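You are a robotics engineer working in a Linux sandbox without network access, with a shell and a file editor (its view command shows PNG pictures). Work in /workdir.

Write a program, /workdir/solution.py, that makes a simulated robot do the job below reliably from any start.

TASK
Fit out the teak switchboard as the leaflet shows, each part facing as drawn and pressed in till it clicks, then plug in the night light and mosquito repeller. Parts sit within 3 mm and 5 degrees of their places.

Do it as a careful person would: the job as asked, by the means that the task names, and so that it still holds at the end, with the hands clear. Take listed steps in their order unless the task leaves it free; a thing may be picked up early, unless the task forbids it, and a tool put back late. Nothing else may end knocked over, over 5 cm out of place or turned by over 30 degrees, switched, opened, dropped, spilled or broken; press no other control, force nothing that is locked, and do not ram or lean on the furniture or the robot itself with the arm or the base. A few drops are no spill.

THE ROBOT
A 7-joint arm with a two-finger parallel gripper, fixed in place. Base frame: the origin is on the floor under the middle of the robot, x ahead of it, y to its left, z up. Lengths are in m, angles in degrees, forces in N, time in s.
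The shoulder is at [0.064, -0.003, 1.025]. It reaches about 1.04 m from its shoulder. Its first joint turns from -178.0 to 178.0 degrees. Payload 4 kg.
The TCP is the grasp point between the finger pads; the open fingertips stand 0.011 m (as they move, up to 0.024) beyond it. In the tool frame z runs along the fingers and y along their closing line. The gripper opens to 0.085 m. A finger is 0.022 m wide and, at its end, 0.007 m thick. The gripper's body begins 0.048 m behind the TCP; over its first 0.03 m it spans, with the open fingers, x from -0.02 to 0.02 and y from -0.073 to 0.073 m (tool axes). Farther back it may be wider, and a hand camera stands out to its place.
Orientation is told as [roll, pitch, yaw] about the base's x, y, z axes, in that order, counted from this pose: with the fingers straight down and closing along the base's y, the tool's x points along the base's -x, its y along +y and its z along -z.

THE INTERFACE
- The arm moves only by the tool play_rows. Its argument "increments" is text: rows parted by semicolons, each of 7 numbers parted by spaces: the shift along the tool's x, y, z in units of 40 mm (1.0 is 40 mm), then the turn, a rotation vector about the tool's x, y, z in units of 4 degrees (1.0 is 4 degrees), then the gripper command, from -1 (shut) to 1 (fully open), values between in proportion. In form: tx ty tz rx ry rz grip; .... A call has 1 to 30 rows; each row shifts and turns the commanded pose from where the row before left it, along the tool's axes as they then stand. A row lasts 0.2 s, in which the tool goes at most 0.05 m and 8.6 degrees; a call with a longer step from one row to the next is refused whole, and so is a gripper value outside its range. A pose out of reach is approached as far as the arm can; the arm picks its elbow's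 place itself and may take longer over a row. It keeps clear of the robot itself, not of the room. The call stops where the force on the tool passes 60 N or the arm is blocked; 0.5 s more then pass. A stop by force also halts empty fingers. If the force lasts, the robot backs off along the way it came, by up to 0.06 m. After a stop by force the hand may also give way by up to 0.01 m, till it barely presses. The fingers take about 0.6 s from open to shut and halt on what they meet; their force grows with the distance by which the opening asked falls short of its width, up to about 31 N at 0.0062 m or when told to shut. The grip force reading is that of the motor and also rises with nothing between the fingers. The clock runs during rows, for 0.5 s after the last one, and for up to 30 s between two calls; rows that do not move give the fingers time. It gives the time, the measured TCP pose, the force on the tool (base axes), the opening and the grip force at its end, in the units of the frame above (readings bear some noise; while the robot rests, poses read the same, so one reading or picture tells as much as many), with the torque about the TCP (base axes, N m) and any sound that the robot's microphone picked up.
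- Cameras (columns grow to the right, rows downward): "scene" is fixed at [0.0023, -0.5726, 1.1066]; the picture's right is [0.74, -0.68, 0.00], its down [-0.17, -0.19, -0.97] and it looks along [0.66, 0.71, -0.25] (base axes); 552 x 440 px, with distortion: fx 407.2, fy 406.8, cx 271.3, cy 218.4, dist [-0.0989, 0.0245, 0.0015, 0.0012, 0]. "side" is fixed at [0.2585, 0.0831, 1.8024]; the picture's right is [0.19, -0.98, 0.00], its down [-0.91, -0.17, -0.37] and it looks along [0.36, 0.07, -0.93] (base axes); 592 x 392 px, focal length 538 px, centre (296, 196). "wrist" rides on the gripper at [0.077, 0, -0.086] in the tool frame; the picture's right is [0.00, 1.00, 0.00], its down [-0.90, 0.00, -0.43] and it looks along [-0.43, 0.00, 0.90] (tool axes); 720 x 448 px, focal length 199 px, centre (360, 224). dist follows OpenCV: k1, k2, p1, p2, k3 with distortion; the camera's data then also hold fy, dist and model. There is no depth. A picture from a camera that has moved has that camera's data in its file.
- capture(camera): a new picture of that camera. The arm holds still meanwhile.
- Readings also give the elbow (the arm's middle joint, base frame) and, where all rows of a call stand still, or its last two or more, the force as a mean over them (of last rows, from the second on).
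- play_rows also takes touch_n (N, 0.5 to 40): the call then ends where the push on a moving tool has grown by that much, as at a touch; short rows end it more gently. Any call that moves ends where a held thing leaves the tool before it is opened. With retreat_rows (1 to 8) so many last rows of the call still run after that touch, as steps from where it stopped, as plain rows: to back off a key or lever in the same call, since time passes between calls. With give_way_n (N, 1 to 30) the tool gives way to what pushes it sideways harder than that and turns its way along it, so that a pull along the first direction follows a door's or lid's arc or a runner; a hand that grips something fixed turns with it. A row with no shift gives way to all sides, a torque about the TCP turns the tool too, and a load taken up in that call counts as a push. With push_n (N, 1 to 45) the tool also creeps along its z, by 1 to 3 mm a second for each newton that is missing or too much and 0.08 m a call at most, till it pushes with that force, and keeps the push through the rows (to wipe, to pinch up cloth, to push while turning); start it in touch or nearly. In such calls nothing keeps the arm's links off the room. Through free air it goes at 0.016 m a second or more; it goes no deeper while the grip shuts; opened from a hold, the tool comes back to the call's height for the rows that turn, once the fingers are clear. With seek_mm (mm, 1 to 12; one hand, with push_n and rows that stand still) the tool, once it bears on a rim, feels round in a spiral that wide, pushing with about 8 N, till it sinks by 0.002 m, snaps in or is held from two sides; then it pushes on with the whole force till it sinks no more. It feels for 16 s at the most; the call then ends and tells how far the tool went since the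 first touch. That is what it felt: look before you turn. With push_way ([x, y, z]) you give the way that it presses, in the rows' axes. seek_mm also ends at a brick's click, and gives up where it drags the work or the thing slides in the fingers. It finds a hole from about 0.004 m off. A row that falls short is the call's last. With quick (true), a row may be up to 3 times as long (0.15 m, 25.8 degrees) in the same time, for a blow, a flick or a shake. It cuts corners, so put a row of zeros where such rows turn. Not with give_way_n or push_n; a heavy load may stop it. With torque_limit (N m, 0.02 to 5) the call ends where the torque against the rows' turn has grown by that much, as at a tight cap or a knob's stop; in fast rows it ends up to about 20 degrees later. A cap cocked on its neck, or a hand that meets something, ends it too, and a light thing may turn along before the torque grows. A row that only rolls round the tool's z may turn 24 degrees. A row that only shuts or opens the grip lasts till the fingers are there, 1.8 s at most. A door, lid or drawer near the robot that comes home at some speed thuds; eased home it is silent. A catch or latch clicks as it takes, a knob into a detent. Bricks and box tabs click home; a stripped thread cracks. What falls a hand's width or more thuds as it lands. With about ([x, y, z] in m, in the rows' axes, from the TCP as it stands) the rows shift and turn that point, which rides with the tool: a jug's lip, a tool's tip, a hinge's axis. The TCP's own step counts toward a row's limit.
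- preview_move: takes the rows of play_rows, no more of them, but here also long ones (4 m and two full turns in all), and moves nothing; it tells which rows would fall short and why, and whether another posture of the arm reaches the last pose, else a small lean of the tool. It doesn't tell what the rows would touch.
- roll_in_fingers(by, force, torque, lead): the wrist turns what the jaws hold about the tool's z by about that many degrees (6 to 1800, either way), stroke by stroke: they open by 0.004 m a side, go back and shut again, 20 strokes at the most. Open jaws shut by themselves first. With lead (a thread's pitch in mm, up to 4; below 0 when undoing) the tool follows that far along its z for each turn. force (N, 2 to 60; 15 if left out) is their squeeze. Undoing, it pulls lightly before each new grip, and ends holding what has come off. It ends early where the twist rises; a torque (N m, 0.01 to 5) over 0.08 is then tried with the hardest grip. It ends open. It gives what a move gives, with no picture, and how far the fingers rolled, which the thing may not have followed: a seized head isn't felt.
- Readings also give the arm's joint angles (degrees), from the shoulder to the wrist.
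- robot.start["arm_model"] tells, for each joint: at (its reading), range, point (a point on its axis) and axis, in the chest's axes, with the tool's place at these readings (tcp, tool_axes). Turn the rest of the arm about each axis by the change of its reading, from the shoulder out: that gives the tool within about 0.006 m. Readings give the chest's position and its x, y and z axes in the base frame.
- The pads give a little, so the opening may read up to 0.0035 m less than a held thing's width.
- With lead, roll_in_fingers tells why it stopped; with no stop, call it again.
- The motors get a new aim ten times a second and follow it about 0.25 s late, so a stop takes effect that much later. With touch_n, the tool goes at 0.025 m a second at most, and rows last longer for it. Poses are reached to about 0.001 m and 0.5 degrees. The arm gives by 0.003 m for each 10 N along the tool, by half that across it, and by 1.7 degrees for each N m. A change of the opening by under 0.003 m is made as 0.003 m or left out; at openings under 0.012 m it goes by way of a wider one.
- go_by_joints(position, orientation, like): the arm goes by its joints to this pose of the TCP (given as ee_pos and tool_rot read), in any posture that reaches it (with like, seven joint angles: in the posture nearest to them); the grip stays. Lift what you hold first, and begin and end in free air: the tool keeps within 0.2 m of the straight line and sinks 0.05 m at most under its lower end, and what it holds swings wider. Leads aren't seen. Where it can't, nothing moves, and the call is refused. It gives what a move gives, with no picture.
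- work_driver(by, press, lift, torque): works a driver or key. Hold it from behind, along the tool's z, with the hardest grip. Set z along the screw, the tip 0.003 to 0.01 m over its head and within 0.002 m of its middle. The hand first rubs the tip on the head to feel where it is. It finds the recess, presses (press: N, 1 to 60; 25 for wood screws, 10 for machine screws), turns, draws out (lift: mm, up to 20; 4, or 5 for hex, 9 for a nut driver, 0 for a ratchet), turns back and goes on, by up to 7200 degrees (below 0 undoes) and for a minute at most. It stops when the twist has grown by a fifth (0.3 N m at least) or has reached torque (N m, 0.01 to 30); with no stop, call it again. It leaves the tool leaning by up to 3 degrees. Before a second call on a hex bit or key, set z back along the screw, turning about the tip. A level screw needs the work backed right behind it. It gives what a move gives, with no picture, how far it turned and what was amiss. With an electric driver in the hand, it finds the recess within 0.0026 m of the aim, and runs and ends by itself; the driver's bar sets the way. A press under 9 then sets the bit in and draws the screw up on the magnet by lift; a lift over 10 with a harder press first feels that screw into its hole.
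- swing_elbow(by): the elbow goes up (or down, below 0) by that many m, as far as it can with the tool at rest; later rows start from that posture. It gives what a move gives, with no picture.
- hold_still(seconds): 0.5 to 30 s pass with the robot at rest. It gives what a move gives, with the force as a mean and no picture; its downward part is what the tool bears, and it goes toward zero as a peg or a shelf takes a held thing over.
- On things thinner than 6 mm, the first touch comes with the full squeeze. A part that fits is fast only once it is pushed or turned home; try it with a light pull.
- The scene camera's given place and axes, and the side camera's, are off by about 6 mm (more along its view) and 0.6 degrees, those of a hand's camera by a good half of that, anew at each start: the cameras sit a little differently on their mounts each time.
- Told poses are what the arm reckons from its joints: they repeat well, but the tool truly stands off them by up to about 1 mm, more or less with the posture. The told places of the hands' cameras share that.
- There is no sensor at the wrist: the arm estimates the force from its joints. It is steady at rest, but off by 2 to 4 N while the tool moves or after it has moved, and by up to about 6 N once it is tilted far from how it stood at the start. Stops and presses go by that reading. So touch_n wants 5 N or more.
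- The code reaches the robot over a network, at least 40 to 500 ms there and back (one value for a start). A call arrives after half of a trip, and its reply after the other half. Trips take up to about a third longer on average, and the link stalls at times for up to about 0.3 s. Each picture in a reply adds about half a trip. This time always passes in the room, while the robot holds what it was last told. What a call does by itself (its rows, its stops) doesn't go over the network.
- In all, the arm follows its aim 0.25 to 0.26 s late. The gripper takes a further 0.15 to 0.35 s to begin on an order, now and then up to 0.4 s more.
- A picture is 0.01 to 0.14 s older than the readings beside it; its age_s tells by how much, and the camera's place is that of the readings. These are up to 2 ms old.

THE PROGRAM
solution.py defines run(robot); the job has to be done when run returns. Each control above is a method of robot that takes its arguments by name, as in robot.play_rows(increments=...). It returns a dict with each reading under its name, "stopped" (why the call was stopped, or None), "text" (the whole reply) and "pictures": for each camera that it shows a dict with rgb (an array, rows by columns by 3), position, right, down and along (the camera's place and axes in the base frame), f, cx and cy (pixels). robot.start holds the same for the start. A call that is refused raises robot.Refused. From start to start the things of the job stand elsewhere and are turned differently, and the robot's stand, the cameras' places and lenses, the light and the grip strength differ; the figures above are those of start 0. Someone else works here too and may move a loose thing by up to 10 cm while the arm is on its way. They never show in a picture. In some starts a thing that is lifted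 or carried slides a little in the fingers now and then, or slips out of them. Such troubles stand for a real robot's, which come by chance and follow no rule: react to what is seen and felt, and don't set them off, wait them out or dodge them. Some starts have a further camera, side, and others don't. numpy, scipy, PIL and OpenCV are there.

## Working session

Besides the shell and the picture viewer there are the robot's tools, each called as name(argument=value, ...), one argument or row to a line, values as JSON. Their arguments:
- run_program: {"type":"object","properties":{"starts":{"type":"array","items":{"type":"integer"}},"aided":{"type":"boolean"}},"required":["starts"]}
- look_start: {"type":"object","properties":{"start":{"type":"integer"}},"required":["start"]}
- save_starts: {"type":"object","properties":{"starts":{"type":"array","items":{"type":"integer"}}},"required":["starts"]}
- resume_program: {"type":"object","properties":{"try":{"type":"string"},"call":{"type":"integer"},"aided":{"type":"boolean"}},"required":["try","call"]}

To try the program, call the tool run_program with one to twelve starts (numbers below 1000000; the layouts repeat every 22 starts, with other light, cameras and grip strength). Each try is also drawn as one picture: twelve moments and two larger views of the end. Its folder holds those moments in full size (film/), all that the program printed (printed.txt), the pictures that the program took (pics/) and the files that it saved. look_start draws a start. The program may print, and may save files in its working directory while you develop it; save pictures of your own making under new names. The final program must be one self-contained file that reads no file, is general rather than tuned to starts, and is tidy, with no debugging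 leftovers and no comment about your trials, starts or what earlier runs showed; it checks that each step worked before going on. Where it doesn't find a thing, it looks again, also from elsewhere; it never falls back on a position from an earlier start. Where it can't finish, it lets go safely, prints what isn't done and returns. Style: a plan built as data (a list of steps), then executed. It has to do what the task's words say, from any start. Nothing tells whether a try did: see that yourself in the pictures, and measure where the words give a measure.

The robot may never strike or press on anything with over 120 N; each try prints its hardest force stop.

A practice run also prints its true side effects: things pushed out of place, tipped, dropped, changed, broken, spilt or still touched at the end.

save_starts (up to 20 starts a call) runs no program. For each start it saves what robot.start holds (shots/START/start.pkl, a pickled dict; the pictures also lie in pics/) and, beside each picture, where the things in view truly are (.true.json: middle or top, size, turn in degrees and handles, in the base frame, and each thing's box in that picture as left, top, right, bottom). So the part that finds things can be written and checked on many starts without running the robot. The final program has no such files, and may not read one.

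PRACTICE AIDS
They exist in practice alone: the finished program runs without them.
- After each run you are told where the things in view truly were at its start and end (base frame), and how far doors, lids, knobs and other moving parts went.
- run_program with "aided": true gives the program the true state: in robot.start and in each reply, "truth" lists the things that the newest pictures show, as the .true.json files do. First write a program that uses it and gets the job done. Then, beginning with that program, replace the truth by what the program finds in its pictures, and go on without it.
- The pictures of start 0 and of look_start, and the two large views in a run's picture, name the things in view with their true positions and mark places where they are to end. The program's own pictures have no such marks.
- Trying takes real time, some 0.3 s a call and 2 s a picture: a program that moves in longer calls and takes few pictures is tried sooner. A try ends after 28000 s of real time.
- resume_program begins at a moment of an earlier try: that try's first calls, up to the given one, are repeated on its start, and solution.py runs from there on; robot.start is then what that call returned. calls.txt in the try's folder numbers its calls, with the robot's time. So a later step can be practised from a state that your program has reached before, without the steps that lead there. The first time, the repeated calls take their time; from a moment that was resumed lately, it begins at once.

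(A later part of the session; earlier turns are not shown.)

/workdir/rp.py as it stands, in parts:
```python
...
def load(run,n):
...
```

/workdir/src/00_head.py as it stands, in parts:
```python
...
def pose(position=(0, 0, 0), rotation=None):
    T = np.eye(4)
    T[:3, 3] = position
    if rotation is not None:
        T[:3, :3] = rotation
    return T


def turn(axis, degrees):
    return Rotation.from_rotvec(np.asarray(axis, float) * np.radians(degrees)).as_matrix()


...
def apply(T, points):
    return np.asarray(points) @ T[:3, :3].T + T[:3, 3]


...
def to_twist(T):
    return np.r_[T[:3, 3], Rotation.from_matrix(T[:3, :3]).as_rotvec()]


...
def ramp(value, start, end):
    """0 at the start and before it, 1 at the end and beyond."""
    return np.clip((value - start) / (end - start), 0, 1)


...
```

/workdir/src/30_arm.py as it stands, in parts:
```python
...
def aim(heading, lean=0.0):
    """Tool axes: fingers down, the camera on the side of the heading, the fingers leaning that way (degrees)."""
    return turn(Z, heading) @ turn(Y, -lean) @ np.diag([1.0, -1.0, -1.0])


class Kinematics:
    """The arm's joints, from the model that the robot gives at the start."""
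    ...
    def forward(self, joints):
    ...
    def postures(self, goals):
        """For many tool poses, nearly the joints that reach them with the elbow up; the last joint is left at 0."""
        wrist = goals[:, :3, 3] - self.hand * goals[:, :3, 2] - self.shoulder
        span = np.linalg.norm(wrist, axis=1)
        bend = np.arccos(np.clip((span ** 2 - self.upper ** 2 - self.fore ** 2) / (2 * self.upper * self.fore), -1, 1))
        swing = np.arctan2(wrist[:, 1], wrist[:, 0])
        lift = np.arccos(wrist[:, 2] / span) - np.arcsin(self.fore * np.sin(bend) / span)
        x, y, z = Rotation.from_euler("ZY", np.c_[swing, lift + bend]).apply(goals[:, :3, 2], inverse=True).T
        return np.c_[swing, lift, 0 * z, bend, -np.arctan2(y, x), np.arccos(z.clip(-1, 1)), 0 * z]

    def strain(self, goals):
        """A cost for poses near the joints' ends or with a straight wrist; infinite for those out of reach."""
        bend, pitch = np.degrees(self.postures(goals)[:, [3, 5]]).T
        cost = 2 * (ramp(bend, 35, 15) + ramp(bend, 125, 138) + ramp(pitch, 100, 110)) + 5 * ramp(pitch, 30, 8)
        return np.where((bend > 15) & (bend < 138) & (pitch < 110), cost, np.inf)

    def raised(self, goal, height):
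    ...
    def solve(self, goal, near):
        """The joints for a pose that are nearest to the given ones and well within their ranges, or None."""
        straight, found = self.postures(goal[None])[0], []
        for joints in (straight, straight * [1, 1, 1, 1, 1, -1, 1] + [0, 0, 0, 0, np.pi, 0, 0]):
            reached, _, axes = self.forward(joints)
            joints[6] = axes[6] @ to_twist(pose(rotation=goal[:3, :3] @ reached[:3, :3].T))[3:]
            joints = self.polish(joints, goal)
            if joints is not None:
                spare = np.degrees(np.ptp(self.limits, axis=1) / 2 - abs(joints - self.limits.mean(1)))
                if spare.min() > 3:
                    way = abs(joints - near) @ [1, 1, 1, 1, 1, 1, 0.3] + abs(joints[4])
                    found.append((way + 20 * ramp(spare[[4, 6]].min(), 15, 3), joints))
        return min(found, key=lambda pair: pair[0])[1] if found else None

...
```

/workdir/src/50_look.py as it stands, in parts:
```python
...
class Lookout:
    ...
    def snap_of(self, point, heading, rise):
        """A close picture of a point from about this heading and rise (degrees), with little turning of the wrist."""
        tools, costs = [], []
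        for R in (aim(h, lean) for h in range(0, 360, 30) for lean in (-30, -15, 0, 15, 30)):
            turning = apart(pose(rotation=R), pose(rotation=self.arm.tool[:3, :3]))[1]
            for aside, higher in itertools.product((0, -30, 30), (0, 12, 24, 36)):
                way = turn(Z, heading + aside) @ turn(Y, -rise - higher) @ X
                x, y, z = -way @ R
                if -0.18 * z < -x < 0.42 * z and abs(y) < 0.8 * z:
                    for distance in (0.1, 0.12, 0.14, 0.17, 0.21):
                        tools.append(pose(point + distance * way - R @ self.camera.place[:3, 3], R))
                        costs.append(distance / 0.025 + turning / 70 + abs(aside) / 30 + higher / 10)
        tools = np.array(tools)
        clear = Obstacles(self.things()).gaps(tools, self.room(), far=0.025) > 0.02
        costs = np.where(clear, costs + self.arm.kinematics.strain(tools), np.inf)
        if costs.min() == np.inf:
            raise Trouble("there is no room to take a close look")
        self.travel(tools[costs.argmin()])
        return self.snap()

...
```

View /workdir/start0/pics/000_side.png

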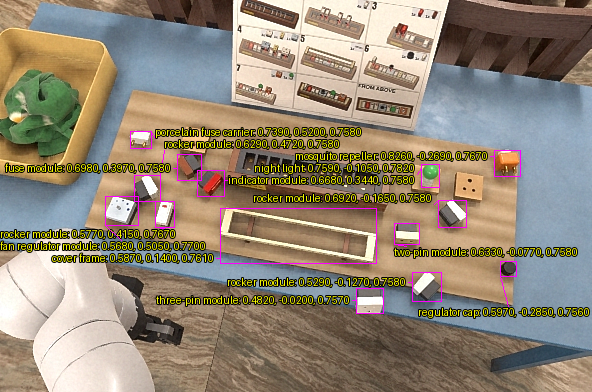

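```bash
cd /workdir && mkdir -p bak && cp -r src bak/src_0200 && cat runs/011_start33/log.txt; cat lib.py; cat tab.py; python3 tab.py | head -40
```

```text
  19    54 touch -8.0
  40    88 bearings [ 1.   4.   5.2 -0.3 -0.2  0.1] [616.1 139.7 790.4]  bench [-1.6 -0.2 -0.   0.   0.  -2. ] 14
  49   132     lead 15.3 share 0.8
  49   132 inspect rocker [-248.  -44.  -32.] moved [0.7 2. ] ERR [-0.6 -0.6  0.1] tilt 88.2/90 yaw 175.1/-148.0 True
  49   132 plan 19.5 w 45 c 0.4 y [ 0. -1.  0.] 2 > 0 stage [360. -60. -33.] ptilt 90
  49   132 TROUBLE there is no free way for the hand
  59   165     lead 17.1 share 0.84
  59   165 inspect rocker [-248.  -44.  -32.] moved [0.2 0.8] ERR [-0.6 -0.4 -0. ] tilt 88.2/90 yaw -163.7/-148.0 True
  59   165 plan 20.3 w 38 c 0.8 y [ 0. -1.  0.] 2 > 0 stage [360. -60. -33.] ptilt 90
  59   165 TROUBLE there is no free way for the hand
  80   218     board True [1.3 0.3 2.1]
  80   218 survey 14 14
  88   243     lead 16.7 share 0.75
  88   243 inspect rocker [-248.  -44.  -33.] moved [0.5 0.9] ERR [-0.9 -0.6 -0.4] tilt 87.8/90 yaw -139.5/-148.0 True
  88   243 plan 22.7 w 45 c 0.8 y [ 0. -1.  0.] 22 > 20 stage [360. -60. -33.] ptilt 90
  95   267 picked 44.8 refit [ 0.2 -0.1  0.1  0.2 -0.2 -0.3] short [ 0.4  0.  -0.3]
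  99   276     held d [-0.7 -0.3  1.7] [-0.1 -2.6 -0.7] share 0.89 ERR [-1.6 -0.9 -0. ] tilt 87.6/87 yaw 26.9/30.0 open 44.8
 102   282 let go [356.4 -73.3 -32.3  88.9 -50.6  92.6] False
 124   324     board True [1.5 0.3 2.1]
 124   324 survey 14 14
 135   360     lead 31.5 share 0.74
 135   360 inspect rocker [361. -61. -32.] moved [0.8 1.5] ERR [-0.9 -0.1  0.1] tilt 89.0/90 yaw 3.4/30.0 True
 135   360 plan 10.4 w 45 c 0.8 y [ 0. -1.  0.] 49 > 40 final [ 0. -0. 10.] ptilt 0
 143   378 picked 44.8 refit [ 0.  -0.1 -0.  -0.1 -0.1 -0.2] short [-1.   0.  -0.2]
 148   389     held d [ 0.6 -0.4  3.3] [-0.3  1.8 -0. ] share 0.96 ERR [-0.7  2.  -0.8] tilt 1.7/1 yaw -89.9/-90.0 open 44.8
 148   389     board True [1.4 0.1 2. ]
 151   394     held d [ 0.2 -0.   0.5] [-0.1  2.3  0.2] share 0.97 ERR [-1.1  3.2 -1.8] tilt 2.3/1 yaw -90.0/-90.0 open 44.8
 151   394     board True [1.4 0.  1.9]
 155   402     held d [ 0.  -0.   0.1] [0.1 0.3 0.1] share 0.91 ERR [-1.2  2.7 -1.6] tilt 0.4/3 yaw -89.9/-90.0 open 44.8
 155   402     board True [1.4 0.1 2. ]
 157   404     held d [-0.1  0.   0.3] [ 0.   0.4 -0.1] share 0.94 ERR [-1.1  3.2 -0.9] tilt 0.4/3 yaw -89.9/-90.0 open 44.8
 157   404     board True [1.4 0.1 1.9]
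 158   407       off [ 0.  0. 10.] 0.0
 159   410       off [-2.1  1.1 11.7] 0.8
 161   413 let go [-78.1   1.1  11.7   0.1   0.7  -0.1] False
 168   426 touch 4.9
 168   426 TROUBLE the rocker is not home
 177   442     lead 57.4 share 0.36
 177   442 inspect rocker [-71.  -1.   3.] moved [10.3 14.5] ERR [-0.8 -4.  -2.3] tilt 13.7/2 yaw -89.8/-90.0 True
 177   442       off [3.9 1.1 3.3] 13.7
 177   442 plan 0.8 w 45 c 0.3 y [ 0. -1.  0.] 14 > 0 final [0. 0. 0.] ptilt 0
 185   466 picked 45.2 refit [ 0.  -0.1  0.   0.1  0.  -0.1] short [-0.1  0.   0.9]
 187   468     held d [-9.5 -0.3 -2.8] [ -1.2 -27.4  -1.5] share 1.0 ERR [-1.   6.6 -0.1] tilt 27.3/13 yaw -88.6/-89.0 open 45.2
 187   468     board True [1.5 0.3 2.1]
 191   478     held d [-0.3  0.   0.7] [-0.3  0.8 -0.1] share 1.0 ERR [-1.3  5.9 -4.2] tilt 1.1/14 yaw -90.1/-91.0 open 45.2
 191   478     board True [1.5 0.3 2. ]
 193   481     held d [-0.4 -0.1  0.7] [-0.1  0.3  0. ] share 1.0 ERR [-0.4  5.  -5.2] tilt 0.6/13 yaw -90.2/-91.0 open 45.2
 193   481     board True [1.5 0.3 2. ]
 195   484     held d [ 0.   0.1 -0.1] [-0.2 -0.1 -0.2] share 1.0 ERR [-0.6  4.9 -4.9] tilt 0.3/13 yaw -89.7/-91.0 open 45.2
 195   484     board True [1.5 0.4 2. ]
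 196   486       off [0. 0. 2.] 0.0
 197   489       off [-1.  -0.4 15.7] 0.2
 199   490     held d [ 0.1  0.1 -0.1] [-0.3  0.  -0.1] share 1.0 ERR [-0.7  5.4 -4.8] tilt 0.4/13 yaw -90.1/-91.0 open 45.2
 199   490     board True [1.3 0.4 2. ]
 201   492     held d [ 0.1  0.  -0.1] [-0.1  0.1  0. ] share 1.0 ERR [-0.8  5.  -4.3] tilt 0.2/13 yaw -90.1/-91.0 open 45.2
 201   492     board True [1.4 0.5 2. ]
 203   495     held d [-0.4 -0.   0.6] [-0.1  0.2 -0.1] share 1.0 ERR [-0.5  5.5 -5.2] tilt 0.2/13 yaw -90.1/-91.0 open 45.2
 203   495     board True [1.4 0.5 2. ]
 205   498     held d [-0.2 -0.   0.4] [-0.1  0.2  0. ] share 1.0 ERR [-0.5  4.9 -5.7] tilt 0.4/13 yaw -89.7/-91.0 open 45.2
 205   498     board True [1.4 0.5 2. ]
 208   505       off [0. 0. 2.] 0.0
 209   508       off [-0.9  0.  15.4] 0.2
 211   511 let go [-76.9   0.   15.4   0.1  -0.2   0.1] False
 217   522 touch 3.8
 217   522 TROUBLE the rocker is not home
 226   538     lead 10.4 share 0.63
 226   538 inspect rocker [-85.  -1.  12.] moved [10.  88.3] ERR [-1.1 -0.1  0.3] tilt 88.4/90 yaw -86.7/-84.0 True
 226   538       off [-10.1   1.6  12. ] 88.4
 226   538 Traceback (most recent call last):
  File "solution.py", line 1678, in run
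    try: _run(Spy(robot))
         ~~~~^^^^^^^^^^^^
  File "solution.py", line 1600, in run
    fitter.carry_out(to_do[0])
    ~~~~~~~~~~~~~~~~^^^^^^^^^^
  File "solution.py", line 1565, in carry_out
    if self.advance(step):
       ~~~~~~~~~~~~^^^^^^
  File "solution.py", line 1535, in advance
    move = self.planner(step.part, part).fetch(part, self.seat(step), step.fitting.slack, self.failed, sure)
  File "solution.py", line 1637, in g
    r=f(self,*a,**k); after(self,r,*a,**k); return r
                      ~~~~~^^^^^^^^^^^^^^^
  File "solution.py", line 1645, in <lambda>
    hook(Planner,'fetch',lambda s,m,p,seat,*a:m.grasp and log('plan',round(m.cost,1),'w',round(m.grasp[1]*1e3),'c',round(m.grasp[3],1),'y',m.grasp[0][:3,1],tilt(p.pose@m.grasp[0]),'>',tilt(m.place@m.grasp[0]),'final' if m.final else 'stage',(apply(inverse(seat if m.final else s.bench),m.place[:3,3])*1e3).round(),'ptilt',180-tilt(m.place)))
                                                                                                                                                                                                                                                                                                                                      ~~~~^^^^^^^^^
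  File "solution.py", line 1639, in tilt
    def tilt(T): return round(np.degrees(np.arccos(min(1,-T[2,2]))))
                        ~~~~~^^^^^^^^^^^^^^^^^^^^^^^^^^^^^^^^^^^^^^^
ValueError: cannot convert float NaN to integer

 226   538 END real 410 cpu 176 pics 70
import glob,pickle,time,sys,json
import dv
for f in sorted(glob.glob('/workdir/src/[0-9]*.py')): exec(compile(open(f).read(),f,'exec'))
np.set_printoptions(suppress=True,linewidth=170)
NAME={'rocker module':'rocker','fuse module':'fuse module','indicator module':'indicator','fan regulator module':'fan regulator','two-pin module':'two-pin socket','three-pin module':'three-pin socket','cover frame':'cover frame','porcelain fuse carrier':'fuse carrier','regulator cap':'regulator cap','night light':'night light','mosquito repeller':'mosquito repeller'}
MOUNT=pose([0.077,0,-0.086],np.c_[[0,1,0],[-0.9021,0,-0.4314],[-0.4314,0,0.9021]])
_s=pickle.load(open('/workdir/shots/0/start.pkl','rb')); CAM0=Camera(_s['pictures']['wrist'],read_pose(_s))
def views_of(run):
    S=dv.load(run); V={}
    for n,(p,r) in S.items():
        if 'dist' in p: continue
        V[n]=View(CAM0,p,r.get('opening',0.085))
    return V,dv.truths(S)
import os
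def setup(run):
    V,T=views_of(run); fr=[t for t in T if t['name']=='cover frame'][0]
    B=pose(fr['centre'],turn(Z,fr['yaw']))@pose([0,0.13,0.03]); case=Thing('case',CASE,B)
    cv=[v for n,v in V.items() if n.startswith('case') or n.startswith('sv')]
    cam=copy(CAM0); cam.balance(cv,[case,Thing('bench',BENCH,B)])
    for v in cv: v.correct(cam)
    f=f'runs/{run}/cal.pkl'
    if not os.path.exists(f):
        case,H=calibrate(case,cv,[],0.791); pickle.dump((case.pose,H),open(f,'wb'))
    B,H=pickle.load(open(f,'rb')); case=case.at(B); cam.error=H; cam.doubt=1.2
    known=[case,*fixtures(B),Thing('cover frame',MODELS['cover frame'],B@pose([0,-0.13,-0.036]))]
    for v in V.values(): v.correct(cam)
    return V,T,known,H
def overlay(v,things,others=(),centre=None,half=60,sc=3):
    if centre is None: M=np.array([[sc,0,0],[0,sc,0.]]); size=tuple(int(x) for x in v.size*sc)
    else: u=v.project(centre); M=np.array([[sc,0,sc*(half-u[0])],[0,sc,sc*(half-u[1])]]); size=(int(2*half*sc),)*2
    im=cv2.warpAffine(v.rgb,M,size,flags=cv2.INTER_CUBIC).clip(0,255).astype('u1')
    for t in things:
        for q in outline(t,v,[o for o in [*things,*others] if o is not t])[1]@M[:,:2].T+M[:,2]: cv2.circle(im,(int(round(q[0])),int(round(q[1]))),1 if sc>2.5 else 0,(0,255,255),-1)
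    return im
def tw(T): return (to_twist(T)*[1e3,1e3,1e3,57.3,57.3,57.3]).round(2)
ALL=['rocker']*4+[n for n in MODELS if n not in('rocker','cover frame')]
import json,pickle,glob
for s in range(22):
    st=pickle.load(open(f'shots/{s}/start.pkl','rb'))
    seen={}
    for f in glob.glob(f'shots/{s}/pics/*.true.json'):
        for t in json.load(open(f))['things']:
            seen[(t['name'],tuple(t['centre']))]=t
    print('START',s,st['ee_pos'],st['tool_rot'],'sh',st['arm_model']['point'][1],st['chest position'],len(seen))
    print('   '+'; '.join(f"{t['name'].split()[0][:5]} {t['centre'][0]:.2f},{t['centre'][1]:.2f},{t['centre'][2]:.3f} y{t['yaw']:.0f} t{t['tilt']}" for k,t in sorted(seen.items())))
START 0 [0.3234, 0.3273, 1.0092] [0.1, -0.1, -0.1] sh [0.0641, -0.0034, 0.0] [-0.0001, 0.0001, 1.0248] 14
   cover 0.59,0.14,0.761 y-90 t0; fan 0.57,0.51,0.770 y-96 t0; fuse 0.70,0.40,0.758 y-46 t85; indic 0.67,0.34,0.758 y64 t85; mosqu 0.83,-0.27,0.767 y14 t90; night 0.76,-0.10,0.782 y-90 t0; porce 0.74,0.52,0.758 y1 t102; regul 0.60,-0.28,0.756 y-176 t0; rocke 0.53,-0.13,0.758 y-148 t90; rocke 0.58,0.41,0.767 y-90 t0; rocke 0.63,0.47,0.758 y129 t90; rocke 0.69,-0.17,0.758 y134 t90; three 0.48,-0.02,0.757 y102 t79; two-p 0.63,-0.08,0.758 y7 t85
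START 1 [0.3548, 0.308, 1.0189] [0.1, 0.1, -0.1] sh [0.0639, -0.0037, 0.0] [-0.0002, -0.0001, 1.0247] 16
   cover 0.54,0.19,0.761 y-90 t0; fan 0.64,0.56,0.770 y-87 t0; fuse 0.60,0.40,0.758 y59 t85; indic 0.77,0.28,0.758 y73 t85; mosqu 0.66,-0.18,0.767 y-73 t90; night 0.45,0.03,0.749 y156 t83; porce 0.70,0.40,0.758 y90 t102; regul 0.55,-0.14,0.756 y-156 t0; rocke 0.51,0.55,0.758 y-69 t90; rocke 0.52,-0.26,0.754 y-86 t81; rocke 0.61,0.47,0.758 y123 t90; rocke 0.66,-0.08,0.758 y7 t90; switc 0.65,0.19,0.749 y-90 t0; teak 0.67,0.19,0.769 y-90 t0; three 0.60,-0.04,0.765 y-94 t0; two-p 0.66,-0.02,0.758 y-8 t85
START 2 [0.5023, -0.2239, 1.0004] [-0.1, 0.0, 0.2] sh [0.0597, -0.0054, 0.0] [0.0001, 0.0, 1.0248] 16
   cover 0.44,0.14,0.761 y-90 t0; fan 0.42,0.51,0.770 y20 t0; fuse 0.64,0.23,0.758 y147 t85; indic 0.54,0.40,0.758 y-111 t85; mosqu 0.64,-0.25,0.767 y-31 t90; night 0.63,-0.05,0.761 y143 t83; porce 0.62,0.46,0.758 y112 t102; regul 0.53,-0.21,0.756 y-27 t0; rocke 0.45,0.40,0.758 y-81 t90; rocke 0.48,-0.28,0.758 y-52 t90; rocke 0.53,-0.11,0.758 y-116 t90; rocke 0.53,0.34,0.758 y102 t90; switc 0.55,0.14,0.749 y-90 t0; teak 0.57,0.14,0.769 y-90 t0; three 0.36,-0.07,0.760 y-54 t17; two-p 0.45,-0.08,0.758 y-27 t85
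START 3 [0.4847, 0.2455, 1.0374] [0.0, 0.0, 0.0] sh [0.0614, -0.0052, 0.0] [0.0002, -0.0001, 1.0247] 16
   cover 0.49,0.09,0.761 y-90 t0; fan 0.50,0.42,0.770 y166 t0; fuse 0.61,0.47,0.758 y108 t85; indic 0.51,0.30,0.758 y42 t85; mosqu 0.69,-0.29,0.767 y-82 t90; night 0.66,-0.11,0.761 y-4 t83; porce 0.71,0.32,0.758 y47 t102; regul 0.45,-0.26,0.756 y-33 t0; rocke 0.41,-0.17,0.752 y-180 t75; rocke 0.55,-0.23,0.758 y-25 t90; rocke 0.55,0.49,0.758 y-177 t90; rocke 0.58,0.37,0.758 y63 t90; switc 0.60,0.09,0.749 y-90 t0; teak 0.62,0.09,0.769 y-90 t0; three 0.58,-0.14,0.765 y134 t0; two-p 0.52,-0.11,0.758 y10 t85
START 4 [0.4619, 0.2863, 1.036] [0.0, 0.0, 0.0] sh [0.0625, -0.0047, 0.0] [0.0001, 0.0001, 1.0247] 16
   cover 0.54,0.09,0.761 y-90 t0; fan 0.53,0.40,0.770 y73 t0; fuse 0.62,0.38,0.758 y-13 t85; indic 0.80,0.13,0.758 y48 t85; mosqu 0.66,-0.23,0.767 y156 t90; night 0.71,-0.15,0.782 y-90 t0; porce 0.77,0.23,0.758 y-159 t102; regul 0.58,-0.33,0.756 y-50 t0; rocke 0.46,-0.31,0.754 y-169 t101; rocke 0.48,-0.18,0.758 y-44 t90; rocke 0.54,0.34,0.758 y-118 t90; rocke 0.65,0.44,0.758 y78 t90; switc 0.65,0.09,0.749 y-90 t0; teak 0.67,0.09,0.769 y-90 t0; three 0.65,-0.13,0.765 y-5 t0; two-p 0.46,-0.04,0.752 y-180 t81
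START 5 [0.3518, -0.2961, 1.0522] [0.0, -0.2, 0.0] sh [0.0563, -0.0039, 0.0] [0.0, -0.0, 1.025] 14
   cover 0.59,0.04,0.761 y-90 t0; fan 0.57,0.41,0.770 y-40 t0; fuse 0.83,0.04,0.758 y29 t85; indic 0.59,0.28,0.758 y-180 t85; mosqu 0.80,-0.37,0.767 y125 t90; night 0.76,-0.20,0.782 y-90 t0; porce 0.75,0.39,0.758 y139 t102; regul 0.68,-0.37,0.756 y103 t0; rocke 0.50,-0.21,0.754 y-172 t175; rocke 0.64,0.43,0.758 y-140 t90; rocke 0.69,0.28,0.758 y157 t90; rocke 0.70,-0.30,0.758 y-112 t90; three 0.67,-0.20,0.765 y-90 t0; two-p 0.51,-0.14,0.753 y163 t93
START 6 [0.5179, -0.1642, 1.0399] [0.0, 0.0, 0.0] sh [0.0605, -0.0053, 0.0] [-0.0, -0.0, 1.0248] 16
   cover 0.54,0.09,0.761 y-90 t0; fan 0.59,0.30,0.770 y-34 t0; fuse 0.59,0.09,0.758 y-3 t85; indic 0.59,0.47,0.758 y-167 t85; mosqu 0.70,-0.30,0.767 y-117 t90; night 0.66,-0.18,0.761 y-88 t83; porce 0.68,0.29,0.758 y70 t102; regul 0.62,-0.24,0.756 y-5 t0; rocke 0.53,0.36,0.767 y-90 t0; rocke 0.56,-0.18,0.758 y39 t90; rocke 0.63,-0.33,0.758 y-174 t90; rocke 0.64,0.40,0.758 y27 t90; switc 0.65,0.09,0.749 y-90 t0; teak 0.67,0.09,0.769 y-90 t0; three 0.44,-0.15,0.757 y89 t79; two-p 0.47,-0.07,0.754 y-171 t103
START 7 [0.2609, 0.3784, 1.0468] [0.0, 0.0, 0.0] sh [0.0647, -0.0026, 0.0] [-0.0001, -0.0001, 1.025] 14
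   cover 0.59,0.14,0.761 y-90 t0; fan 0.58,0.49,0.770 y-90 t0; fuse 0.69,0.36,0.758 y-4 t85; indic 0.65,0.54,0.758 y126 t85; mosqu 0.83,-0.21,0.767 y-40 t90; night 0.76,-0.10,0.782 y-90 t0; porce 0.70,0.43,0.758 y-175 t102; regul 0.51,0.09,0.748 y76 t90; rocke 0.56,0.35,0.758 y-9 t90; rocke 0.61,-0.13,0.758 y6 t90; rocke 0.67,0.47,0.767 y0 t0; rocke 0.68,-0.15,0.758 y146 t90; three 0.69,-0.07,0.765 y41 t0; two-p 0.50,-0.02,0.750 y170 t65
START 8 [0.2103, 0.4084, 1.0189] [-0.1, -0.1, 0.1] sh [0.065, -0.002, 0.0] [-0.0001, 0.0002, 1.0247] 14
   cover 0.49,0.27,0.761 y-45 t0; fan 0.34,0.49,0.770 y55 t0; fuse 0.40,0.53,0.758 y-120 t85; indic 0.38,0.43,0.758 y-67 t85; mosqu 0.85,0.09,0.767 y14 t90; night 0.59,0.04,0.749 y-135 t83; porce 0.43,0.63,0.758 y-111 t102; regul 0.76,-0.07,0.756 y147 t0; rocke 0.27,0.56,0.758 y-119 t90; rocke 0.32,0.59,0.758 y-115 t90; rocke 0.68,0.07,0.767 y-45 t0; rocke 0.73,0.03,0.758 y-138 t90; three 0.73,0.17,0.765 y77 t0; two-p 0.64,0.11,0.765 y-45 t0
START 9 [0.4778, -0.2589, 1.0038] [0.0, 0.0, 0.0] sh [0.0587, -0.0052, 0.0] [-0.0001, 0.0002, 1.025] 16
   cover 0.54,0.04,0.761 y-90 t0; fan 0.56,0.38,0.770 y26 t0; fuse 0.51,0.44,0.758 y82 t85; indic 0.77,0.11,0.758 y-33 t85; mosqu 0.74,-0.37,0.767 y132 t90; night 0.71,-0.20,0.782 y-90 t0; porce 0.74,0.35,0.758 y76 t102; regul 0.48,-0.29,0.756 y-173 t0; rocke 0.53,-0.23,0.767 y-90 t0; rocke 0.53,0.32,0.767 y-90 t0; rocke 0.63,-0.33,0.758 y152 t90; rocke 0.66,0.43,0.758 y82 t90; switc 0.65,0.04,0.749 y-90 t0; teak 0.67,0.04,0.769 y-90 t0; three 0.59,-0.17,0.765 y-47 t0; two-p 0.46,-0.15,0.751 y177 t64
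START 10 [0.4549, 0.0686, 1.0933] [0.1, 0.0, 0.1] sh [0.057, -0.0045, 0.0] [0.0002, 0.0001, 1.0247] 16
   cover 0.49,0.09,0.761 y-90 t0; fan 0.60,0.30,0.770 y-93 t0; fuse 0.56,0.38,0.758 y-82 t85; indic 0.51,0.32,0.758 y79 t85; mosqu 0.74,-0.26,0.767 y54 t90; night 0.66,-0.15,0.782 y-90 t0; porce 0.62,0.44,0.758 y-110 t102; regul 0.56,-0.32,0.756 y110 t0; rocke 0.40,-0.03,0.754 y-177 t175; rocke 0.47,0.47,0.758 y150 t90; rocke 0.48,-0.31,0.758 y37 t90; rocke 0.55,0.44,0.758 y-152 t90; switc 0.60,0.09,0.749 y-90 t0; teak 0.62,0.09,0.769 y-90 t0; three 0.52,-0.15,0.765 y-94 t0; two-p 0.45,-0.17,0.758 y59 t85
START 11 [0.3827, 0.1939, 1.0959] [0.1, 0.0, 0.0] sh [0.06, -0.0054, 0.0] [-0.0001, -0.0, 1.0249] 16
   cover 0.49,0.14,0.761 y-90 t0; fan 0.49,0.47,0.770 y-90 t0; fuse 0.73,0.18,0.758 y-64 t85; indic 0.48,0.35,0.766 y-90 t0; mosqu 0.62,-0.34,0.756 y-91 t90; night 0.66,-0.10,0.782 y-90 t0; porce 0.62,0.55,0.758 y44 t102; regul 0.48,-0.26,0.756 y-177 t0; rocke 0.41,0.12,0.754 y-166 t96; rocke 0.48,-0.14,0.767 y-90 t0; rocke 0.50,0.53,0.758 y-79 t90; rocke 0.58,0.39,0.758 y-148 t90; switc 0.60,0.14,0.749 y-90 t0; teak 0.62,0.14,0.769 y-90 t0; three 0.55,-0.11,0.765 y80 t0; two-p 0.48,-0.07,0.765 y-90 t0
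START 12 [0.4595, -0.0144, 1.0763] [0.0, -0.1, 0.0] sh [0.0644, 0.0031, 0.0] [0.0001, -0.0001, 1.0249] 16
   cover 0.59,0.09,0.761 y-90 t0; fan 0.66,0.46,0.770 y-178 t0; fuse 0.65,0.33,0.758 y8 t85; indic 0.58,0.30,0.766 y-90 t0; mosqu 0.73,-0.33,0.767 y-154 t90; night 0.51,-0.07,0.755 y180 t105; porce 0.72,0.31,0.758 y-151 t102; regul 0.61,-0.37,0.748 y-176 t87; rocke 0.52,-0.02,0.756 y-169 t100; rocke 0.58,-0.18,0.767 y-90 t0; rocke 0.58,0.36,0.767 y-90 t0; rocke 0.69,0.39,0.758 y128 t90; switc 0.70,0.09,0.749 y-90 t0; teak 0.72,0.09,0.769 y-90 t0; three 0.69,-0.15,0.765 y-106 t0; two-p 0.60,-0.12,0.758 y132 t85
START 13 [0.3118, 0.3249, 1.0752] [0.0, 0.0, 0.0] sh [0.0642, -0.0034, 0.0] [-0.0001, -0.0001, 1.0248] 14
   cover 0.54,0.04,0.761 y-90 t0; fan 0.54,0.37,0.770 y-161 t0; fuse 0.59,0.26,0.758 y-160 t85; indic 0.53,0.26,0.766 y-90 t0; mosqu 0.70,-0.37,0.767 y-46 t90; night 0.47,-0.22,0.756 y180 t108; porce 0.66,0.34,0.758 y-51 t102; regul 0.62,-0.35,0.756 y-46 t0; rocke 0.46,-0.28,0.754 y180 t67; rocke 0.53,0.32,0.767 y-90 t0; rocke 0.55,-0.20,0.758 y43 t90; rocke 0.64,0.40,0.758 y84 t90; three 0.62,-0.20,0.765 y-90 t0; two-p 0.46,-0.08,0.753 y170 t114
START 14 [0.3913, 0.2416, 1.1089] [0.0, 0.0, 0.0] sh [0.0626, -0.0047, 0.0] [-0.0001, -0.0001, 1.0248] 16
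   cover 0.49,0.14,0.761 y-90 t0; fan 0.47,0.44,0.770 y-153 t0; fuse 0.53,0.54,0.758 y162 t85; indic 0.74,0.13,0.758 y41 t85; mosqu 0.74,-0.19,0.767 y-86 t90; night 0.66,-0.10,0.782 y-90 t0; porce 0.63,0.48,0.758 y14 t102; regul 0.56,-0.26,0.756 y21 t0; rocke 0.43,-0.13,0.758 y158 t90; rocke 0.46,-0.29,0.758 y156 t90; rocke 0.48,0.34,0.758 y-20 t90; rocke 0.57,0.47,0.767 y0 t0; switc 0.60,0.14,0.749 y-90 t0; teak 0.62,0.14,0.769 y-90 t0; three 0.57,-0.10,0.765 y-90 t0; two-p 0.43,-0.07,0.758 y-94 t85
START 15 [0.444, -0.086, 1.0637] [0.0, 0.0, 0.0] sh [0.0608, -0.0053, 0.0] [0.0002, -0.0001, 1.0249] 16
   cover 0.49,0.19,0.761 y-90 t0; fan 0.51,0.55,0.770 y-125 t0; fuse 0.58,0.46,0.758 y120 t85; indic 0.51,0.39,0.758 y-156 t85; mosqu 0.71,-0.14,0.767 y-24 t90; night 0.66,-0.06,0.782 y-90 t0; porce 0.74,0.35,0.758 y-58 t102; regul 0.55,-0.24,0.756 y108 t0; rocke 0.46,0.46,0.758 y115 t90; rocke 0.53,-0.19,0.758 y-82 t90; rocke 0.57,0.52,0.767 y0 t0; rocke 0.67,0.00,0.758 y-72 t90; switc 0.60,0.19,0.749 y-90 t0; teak 0.62,0.19,0.769 y-90 t0; three 0.51,-0.07,0.765 y-84 t0; two-p 0.41,0.00,0.752 y180 t78
START 16 [0.2544, 0.3828, 1.0374] [0.0, 0.0, 0.0] sh [0.0648, -0.0025, 0.0] [0.0001, 0.0001, 1.025] 14
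   cover 0.44,0.19,0.761 y-90 t0; fan 0.43,0.54,0.770 y-90 t0; fuse 0.66,0.26,0.758 y60 t85; indic 0.43,0.41,0.766 y-90 t0; mosqu 0.58,-0.18,0.773 y160 t5; night 0.61,-0.06,0.782 y-90 t0; porce 0.57,0.58,0.758 y31 t102; regul 0.44,-0.13,0.756 y159 t0; rocke 0.46,-0.02,0.758 y118 t90; rocke 0.48,-0.11,0.758 y-24 t90; rocke 0.48,0.53,0.758 y180 t90; rocke 0.50,0.47,0.758 y-84 t90; three 0.36,0.03,0.760 y-34 t18; two-p 0.35,-0.05,0.746 y176 t85
START 17 [0.4561, -0.0685, 1.0815] [0.0, 0.0, 0.0] sh [0.0612, -0.0052, 0.0] [0.0002, -0.0, 1.0248] 16
   cover 0.54,0.04,0.761 y-90 t0; fan 0.56,0.41,0.770 y150 t0; fuse 0.64,0.29,0.758 y94 t85; indic 0.66,0.43,0.758 y-114 t85; mosqu 0.66,-0.28,0.767 y158 t90; night 0.71,-0.20,0.782 y-90 t0; porce 0.77,0.23,0.758 y-88 t102; regul 0.49,-0.35,0.756 y-93 t0; rocke 0.52,0.24,0.758 y-137 t90; rocke 0.53,-0.23,0.767 y-90 t0; rocke 0.53,0.32,0.767 y-90 t0; rocke 0.66,-0.36,0.758 y68 t90; switc 0.65,0.04,0.749 y-90 t0; teak 0.67,0.04,0.769 y-90 t0; three 0.57,-0.18,0.765 y-110 t0; two-p 0.46,-0.07,0.753 y165 t90
START 18 [0.4499, -0.0027, 1.0521] [0.0, 0.0, -0.1] sh [0.0644, 0.003, 0.0] [0.0, 0.0001, 1.0247] 16
   cover 0.49,0.04,0.761 y-90 t0; fan 0.48,0.39,0.770 y-90 t0; fuse 0.60,0.29,0.758 y114 t85; indic 0.52,0.24,0.758 y35 t85; mosqu 0.70,-0.35,0.767 y-172 t90; night 0.66,-0.20,0.782 y-90 t0; porce 0.75,0.33,0.758 y141 t102; regul 0.58,-0.36,0.756 y-56 t0; rocke 0.51,0.31,0.758 y-176 t90; rocke 0.55,0.33,0.758 y-3 t90; rocke 0.57,-0.21,0.758 y-174 t90; rocke 0.69,0.02,0.758 y180 t90; switc 0.60,0.04,0.749 y-90 t0; teak 0.62,0.04,0.769 y-90 t0; three 0.43,-0.16,0.765 y-79 t0; two-p 0.41,-0.09,0.753 y-164 t89
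START 19 [0.5128, -0.18, 1.0226] [0.0, -0.1, 0.0] sh [0.0603, -0.0054, 0.0] [0.0, 0.0002, 1.0249] 16
   cover 0.54,0.14,0.761 y-90 t0; fan 0.53,0.53,0.770 y55 t0; fuse 0.65,0.45,0.758 y-65 t85; indic 0.57,0.36,0.758 y10 t85; mosqu 0.77,-0.19,0.767 y-99 t90; night 0.71,-0.10,0.782 y-90 t0; porce 0.78,0.42,0.758 y77 t102; regul 0.60,-0.18,0.756 y26 t0; rocke 0.53,-0.14,0.767 y-90 t0; rocke 0.57,0.46,0.758 y-124 t90; rocke 0.61,0.36,0.758 y180 t90; rocke 0.66,-0.28,0.758 y-14 t90; switc 0.65,0.14,0.749 y-90 t0; teak 0.67,0.14,0.769 y-90 t0; three 0.44,-0.14,0.757 y101 t79; two-p 0.62,-0.10,0.758 y66 t85
```

```bash
cd /workdir && cat > t28.py <<'E'
from lib import *
for s in (0,5,8):
    st=pickle.load(open(f'shots/{s}/start.pkl','rb')); k=Kinematics(st)
    print(np.degrees(k.limits).round().T, np.degrees(k.zero).round(1))
    for h,l in ((0,0),(90,0),(45,20),(200,-20)):
        g=pose([0.55,0.1,0.85],aim(h,l)); q=k.solve(g,k.zero); p=k.postures(g[None])[0]
        e=(Rotation.from_euler("ZY",[p[0],p[1]+p[3]]).inv()*Rotation.from_matrix(g[:3,:3])).as_euler("ZYZ",degrees=True)
        print(h,l,None if q is None else np.degrees(q).round(1),np.degrees(p).round(1),e.round(1))
E
export OMP_NUM_THREADS=1 OPENBLAS_NUM_THREADS=1; python3 t28.py
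```

```text
[[-175. -126. -175.    2. -175. -117. -175.]
 [ 175.  126.  175.  145.  175.  117.  175.]] [ 50.4  17.2  -0.8  92.9   0.3  69.8 128.7]
0 0 [ 11.3  37.6  -0.   91.7  -0.   50.7 -11.3] [12.  37.2  0.  92.4 -0.  50.4  0. ] [   0.    50.4 -168. ]
90 0 [11.3 37.6 -0.  91.6 -0.  50.8 78.7] [12.  37.2  0.  92.4 -0.  50.4  0. ] [  0.   50.4 102. ]
45 20 [  3.2  31.2  -0.  109.8 -30.1  27.1  67.4] [  4.   30.8   0.  110.5 -30.2  26.5   0. ] [ 30.2  26.5 113.2]
200 -20 [   9.    29.3   -0.1  113.6  -11.9   17.8 -158.4] [  9.8  29.    0.  114.2 -11.6  17.4   0. ] [ 11.6  17.4 -20.7]
[[-175. -126. -175.    2. -175. -117. -175.]
 [ 175.  126.  175.  145.  175.  117.  175.]] [ -44.    14.9    2.3   87.9   -0.8   77.1 -133.6]
0 0 [ 11.4  37.6  -0.   91.7   0.   50.8 -11.4] [11.9 38.   0.  90.7 -0.  51.3  0. ] [   0.    51.3 -168.1]
90 0 [11.4 37.6 -0.  91.7  0.  50.7 78.6] [11.9 38.   0.  90.7 -0.  51.3  0. ] [  0.   51.3 101.9]
45 20 [  3.2  31.1  -0.1 109.8 -29.9  27.   67.1] [  4.   31.5   0.  109.  -29.4  27.2   0. ] [ 29.4  27.2 114.1]
200 -20 [   8.9   29.3   -0.2  113.6  -12.    17.8 -158.3] [  9.7  29.7   0.  112.8 -11.3  18.1   0. ] [ 11.3  18.1 -20.4]
[[-175. -126. -175.    2. -175. -117. -175.]
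 [ 175.  126.  175.  145.  175.  117.  175.]] [ 68.   18.9  -2.4  88.7   0.9  72.5 109.6]
0 0 [ 11.4  37.6   0.   91.7   0.1  50.7 -11.4] [11.9 37.1  0.  92.6 -0.  50.3  0. ] [   0.    50.3 -168.1]
90 0 [11.3 37.6 -0.  91.6 -0.  50.7 78.7] [11.9 37.1  0.  92.6 -0.  50.3  0. ] [  0.   50.3 101.9]
45 20 [  3.3  31.2   0.  109.8 -30.1  27.   67.3] [  3.8  30.7   0.  110.7 -30.3  26.5   0. ] [ 30.3  26.5 112.9]
200 -20 [   9.    29.3   -0.1  113.6  -12.2   17.8 -158.1] [  9.7  28.9   0.  114.4 -11.9  17.3   0. ] [ 11.9  17.3 -21.1]
```

```bash
cd /workdir && python3 - <<'E'
import re
def sub(f,a,b,n=1):
    s=open(f).read(); assert s.count(a)>=1,(f,a); assert n==0 or s.count(a)==n,(f,a,s.count(a)); open(f,'w').write(s.replace(a,b))
f='src/30_arm.py'
sub(f,'''"""For many tool poses, nearly the joints that reach them with the elbow up; the last joint is left at 0."""''','''"""For many tool poses, nearly the joints that reach them with the elbow up."""''')
sub(f,'''        x, y, z = Rotation.from_euler("ZY", np.c_[swing, lift + bend]).apply(goals[:, :3, 2], inverse=True).T
        return np.c_[swing, lift, 0 * z, bend, -np.arctan2(y, x), np.arccos(z.clip(-1, 1)), 0 * z]
''','''        R = Rotation.from_euler("ZY", np.c_[swing, lift + bend]).inv().as_matrix() @ goals[:, :3, :3]
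        return np.c_[swing, lift, 0 * lift, bend, -np.arctan2(R[:, 1, 2], R[:, 0, 2]),
                     np.arccos(R[:, 2, 2].clip(-1, 1)), np.arctan2(R[:, 2, 1], R[:, 2, 0])]
''')
sub(f,'''        bend, pitch = np.degrees(self.postures(goals)[:, [3, 5]]).T
        cost = 2 * (ramp(bend, 35, 15) + ramp(bend, 125, 138) + ramp(pitch, 100, 110)) + 5 * ramp(pitch, 30, 8)
        return np.where((bend > 15) & (bend < 138) & (pitch < 110), cost, np.inf)
''','''        bend, roll, pitch, spin = np.degrees(abs(self.postures(goals)[:, 3:])).T
        twist = np.minimum(np.maximum(roll, spin), 180 - np.minimum(roll, spin))
        cost = 2 * (ramp(bend, 35, 15) + ramp(bend, 125, 138) + ramp(pitch, 100, 110)) + 5 * ramp(pitch, 30, 8)
        return np.where((bend > 15) & (bend < 138) & (pitch < 110) & (twist < 168), cost + 4 * ramp(twist, 155, 168), np.inf)
''')
sub(f,'''straight * [1, 1, 1, 1, 1, -1, 1] + [0, 0, 0, 0, np.pi, 0, 0]):
            reached, _, axes = self.forward(joints)
            joints[6] = axes[6] @ to_twist(pose(rotation=goal[:3, :3] @ reached[:3, :3].T))[3:]
''','''straight * [1, 1, 1, 1, 1, -1, 1] + [0, 0, 0, 0, np.pi, 0, np.pi]):
''')
f='src/50_look.py'
sub(f,'''-0.18 * z < -x < 0.42 * z and abs(y) < 0.8 * z:
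                    for distance in (0.1, 0.12, 0.14, 0.17, 0.21):''','''-0.06 * z < -x < 0.45 * z and abs(y) < 0.55 * z:
                    for distance in (0.115, 0.13, 0.15, 0.18, 0.22):''')
E
cat > t28.py <<'E'
from lib import *
rng=np.random.default_rng(0); bad=0; n=0
st=pickle.load(open(f'shots/0/start.pkl','rb')); k=Kinematics(st)
for i in range(3000):
    g=pose([rng.uniform(.35,.85),rng.uniform(-.4,.6),rng.uniform(.76,.95)],turn(Z,rng.uniform(0,360))@turn(Y,rng.choice([0,rng.uniform(0,60)]))@aim(rng.uniform(0,360)))
    if np.isfinite(k.strain(g[None])[0]):
        n+=1
        if k.solve(g,k.zero) is None: bad+=1; print(np.degrees(k.postures(g[None])[0]).round())
print(n,bad)
E
export OMP_NUM_THREADS=1 OPENBLAS_NUM_THREADS=1; python3 t28.py | tail -20
```

```text
1907 0
```

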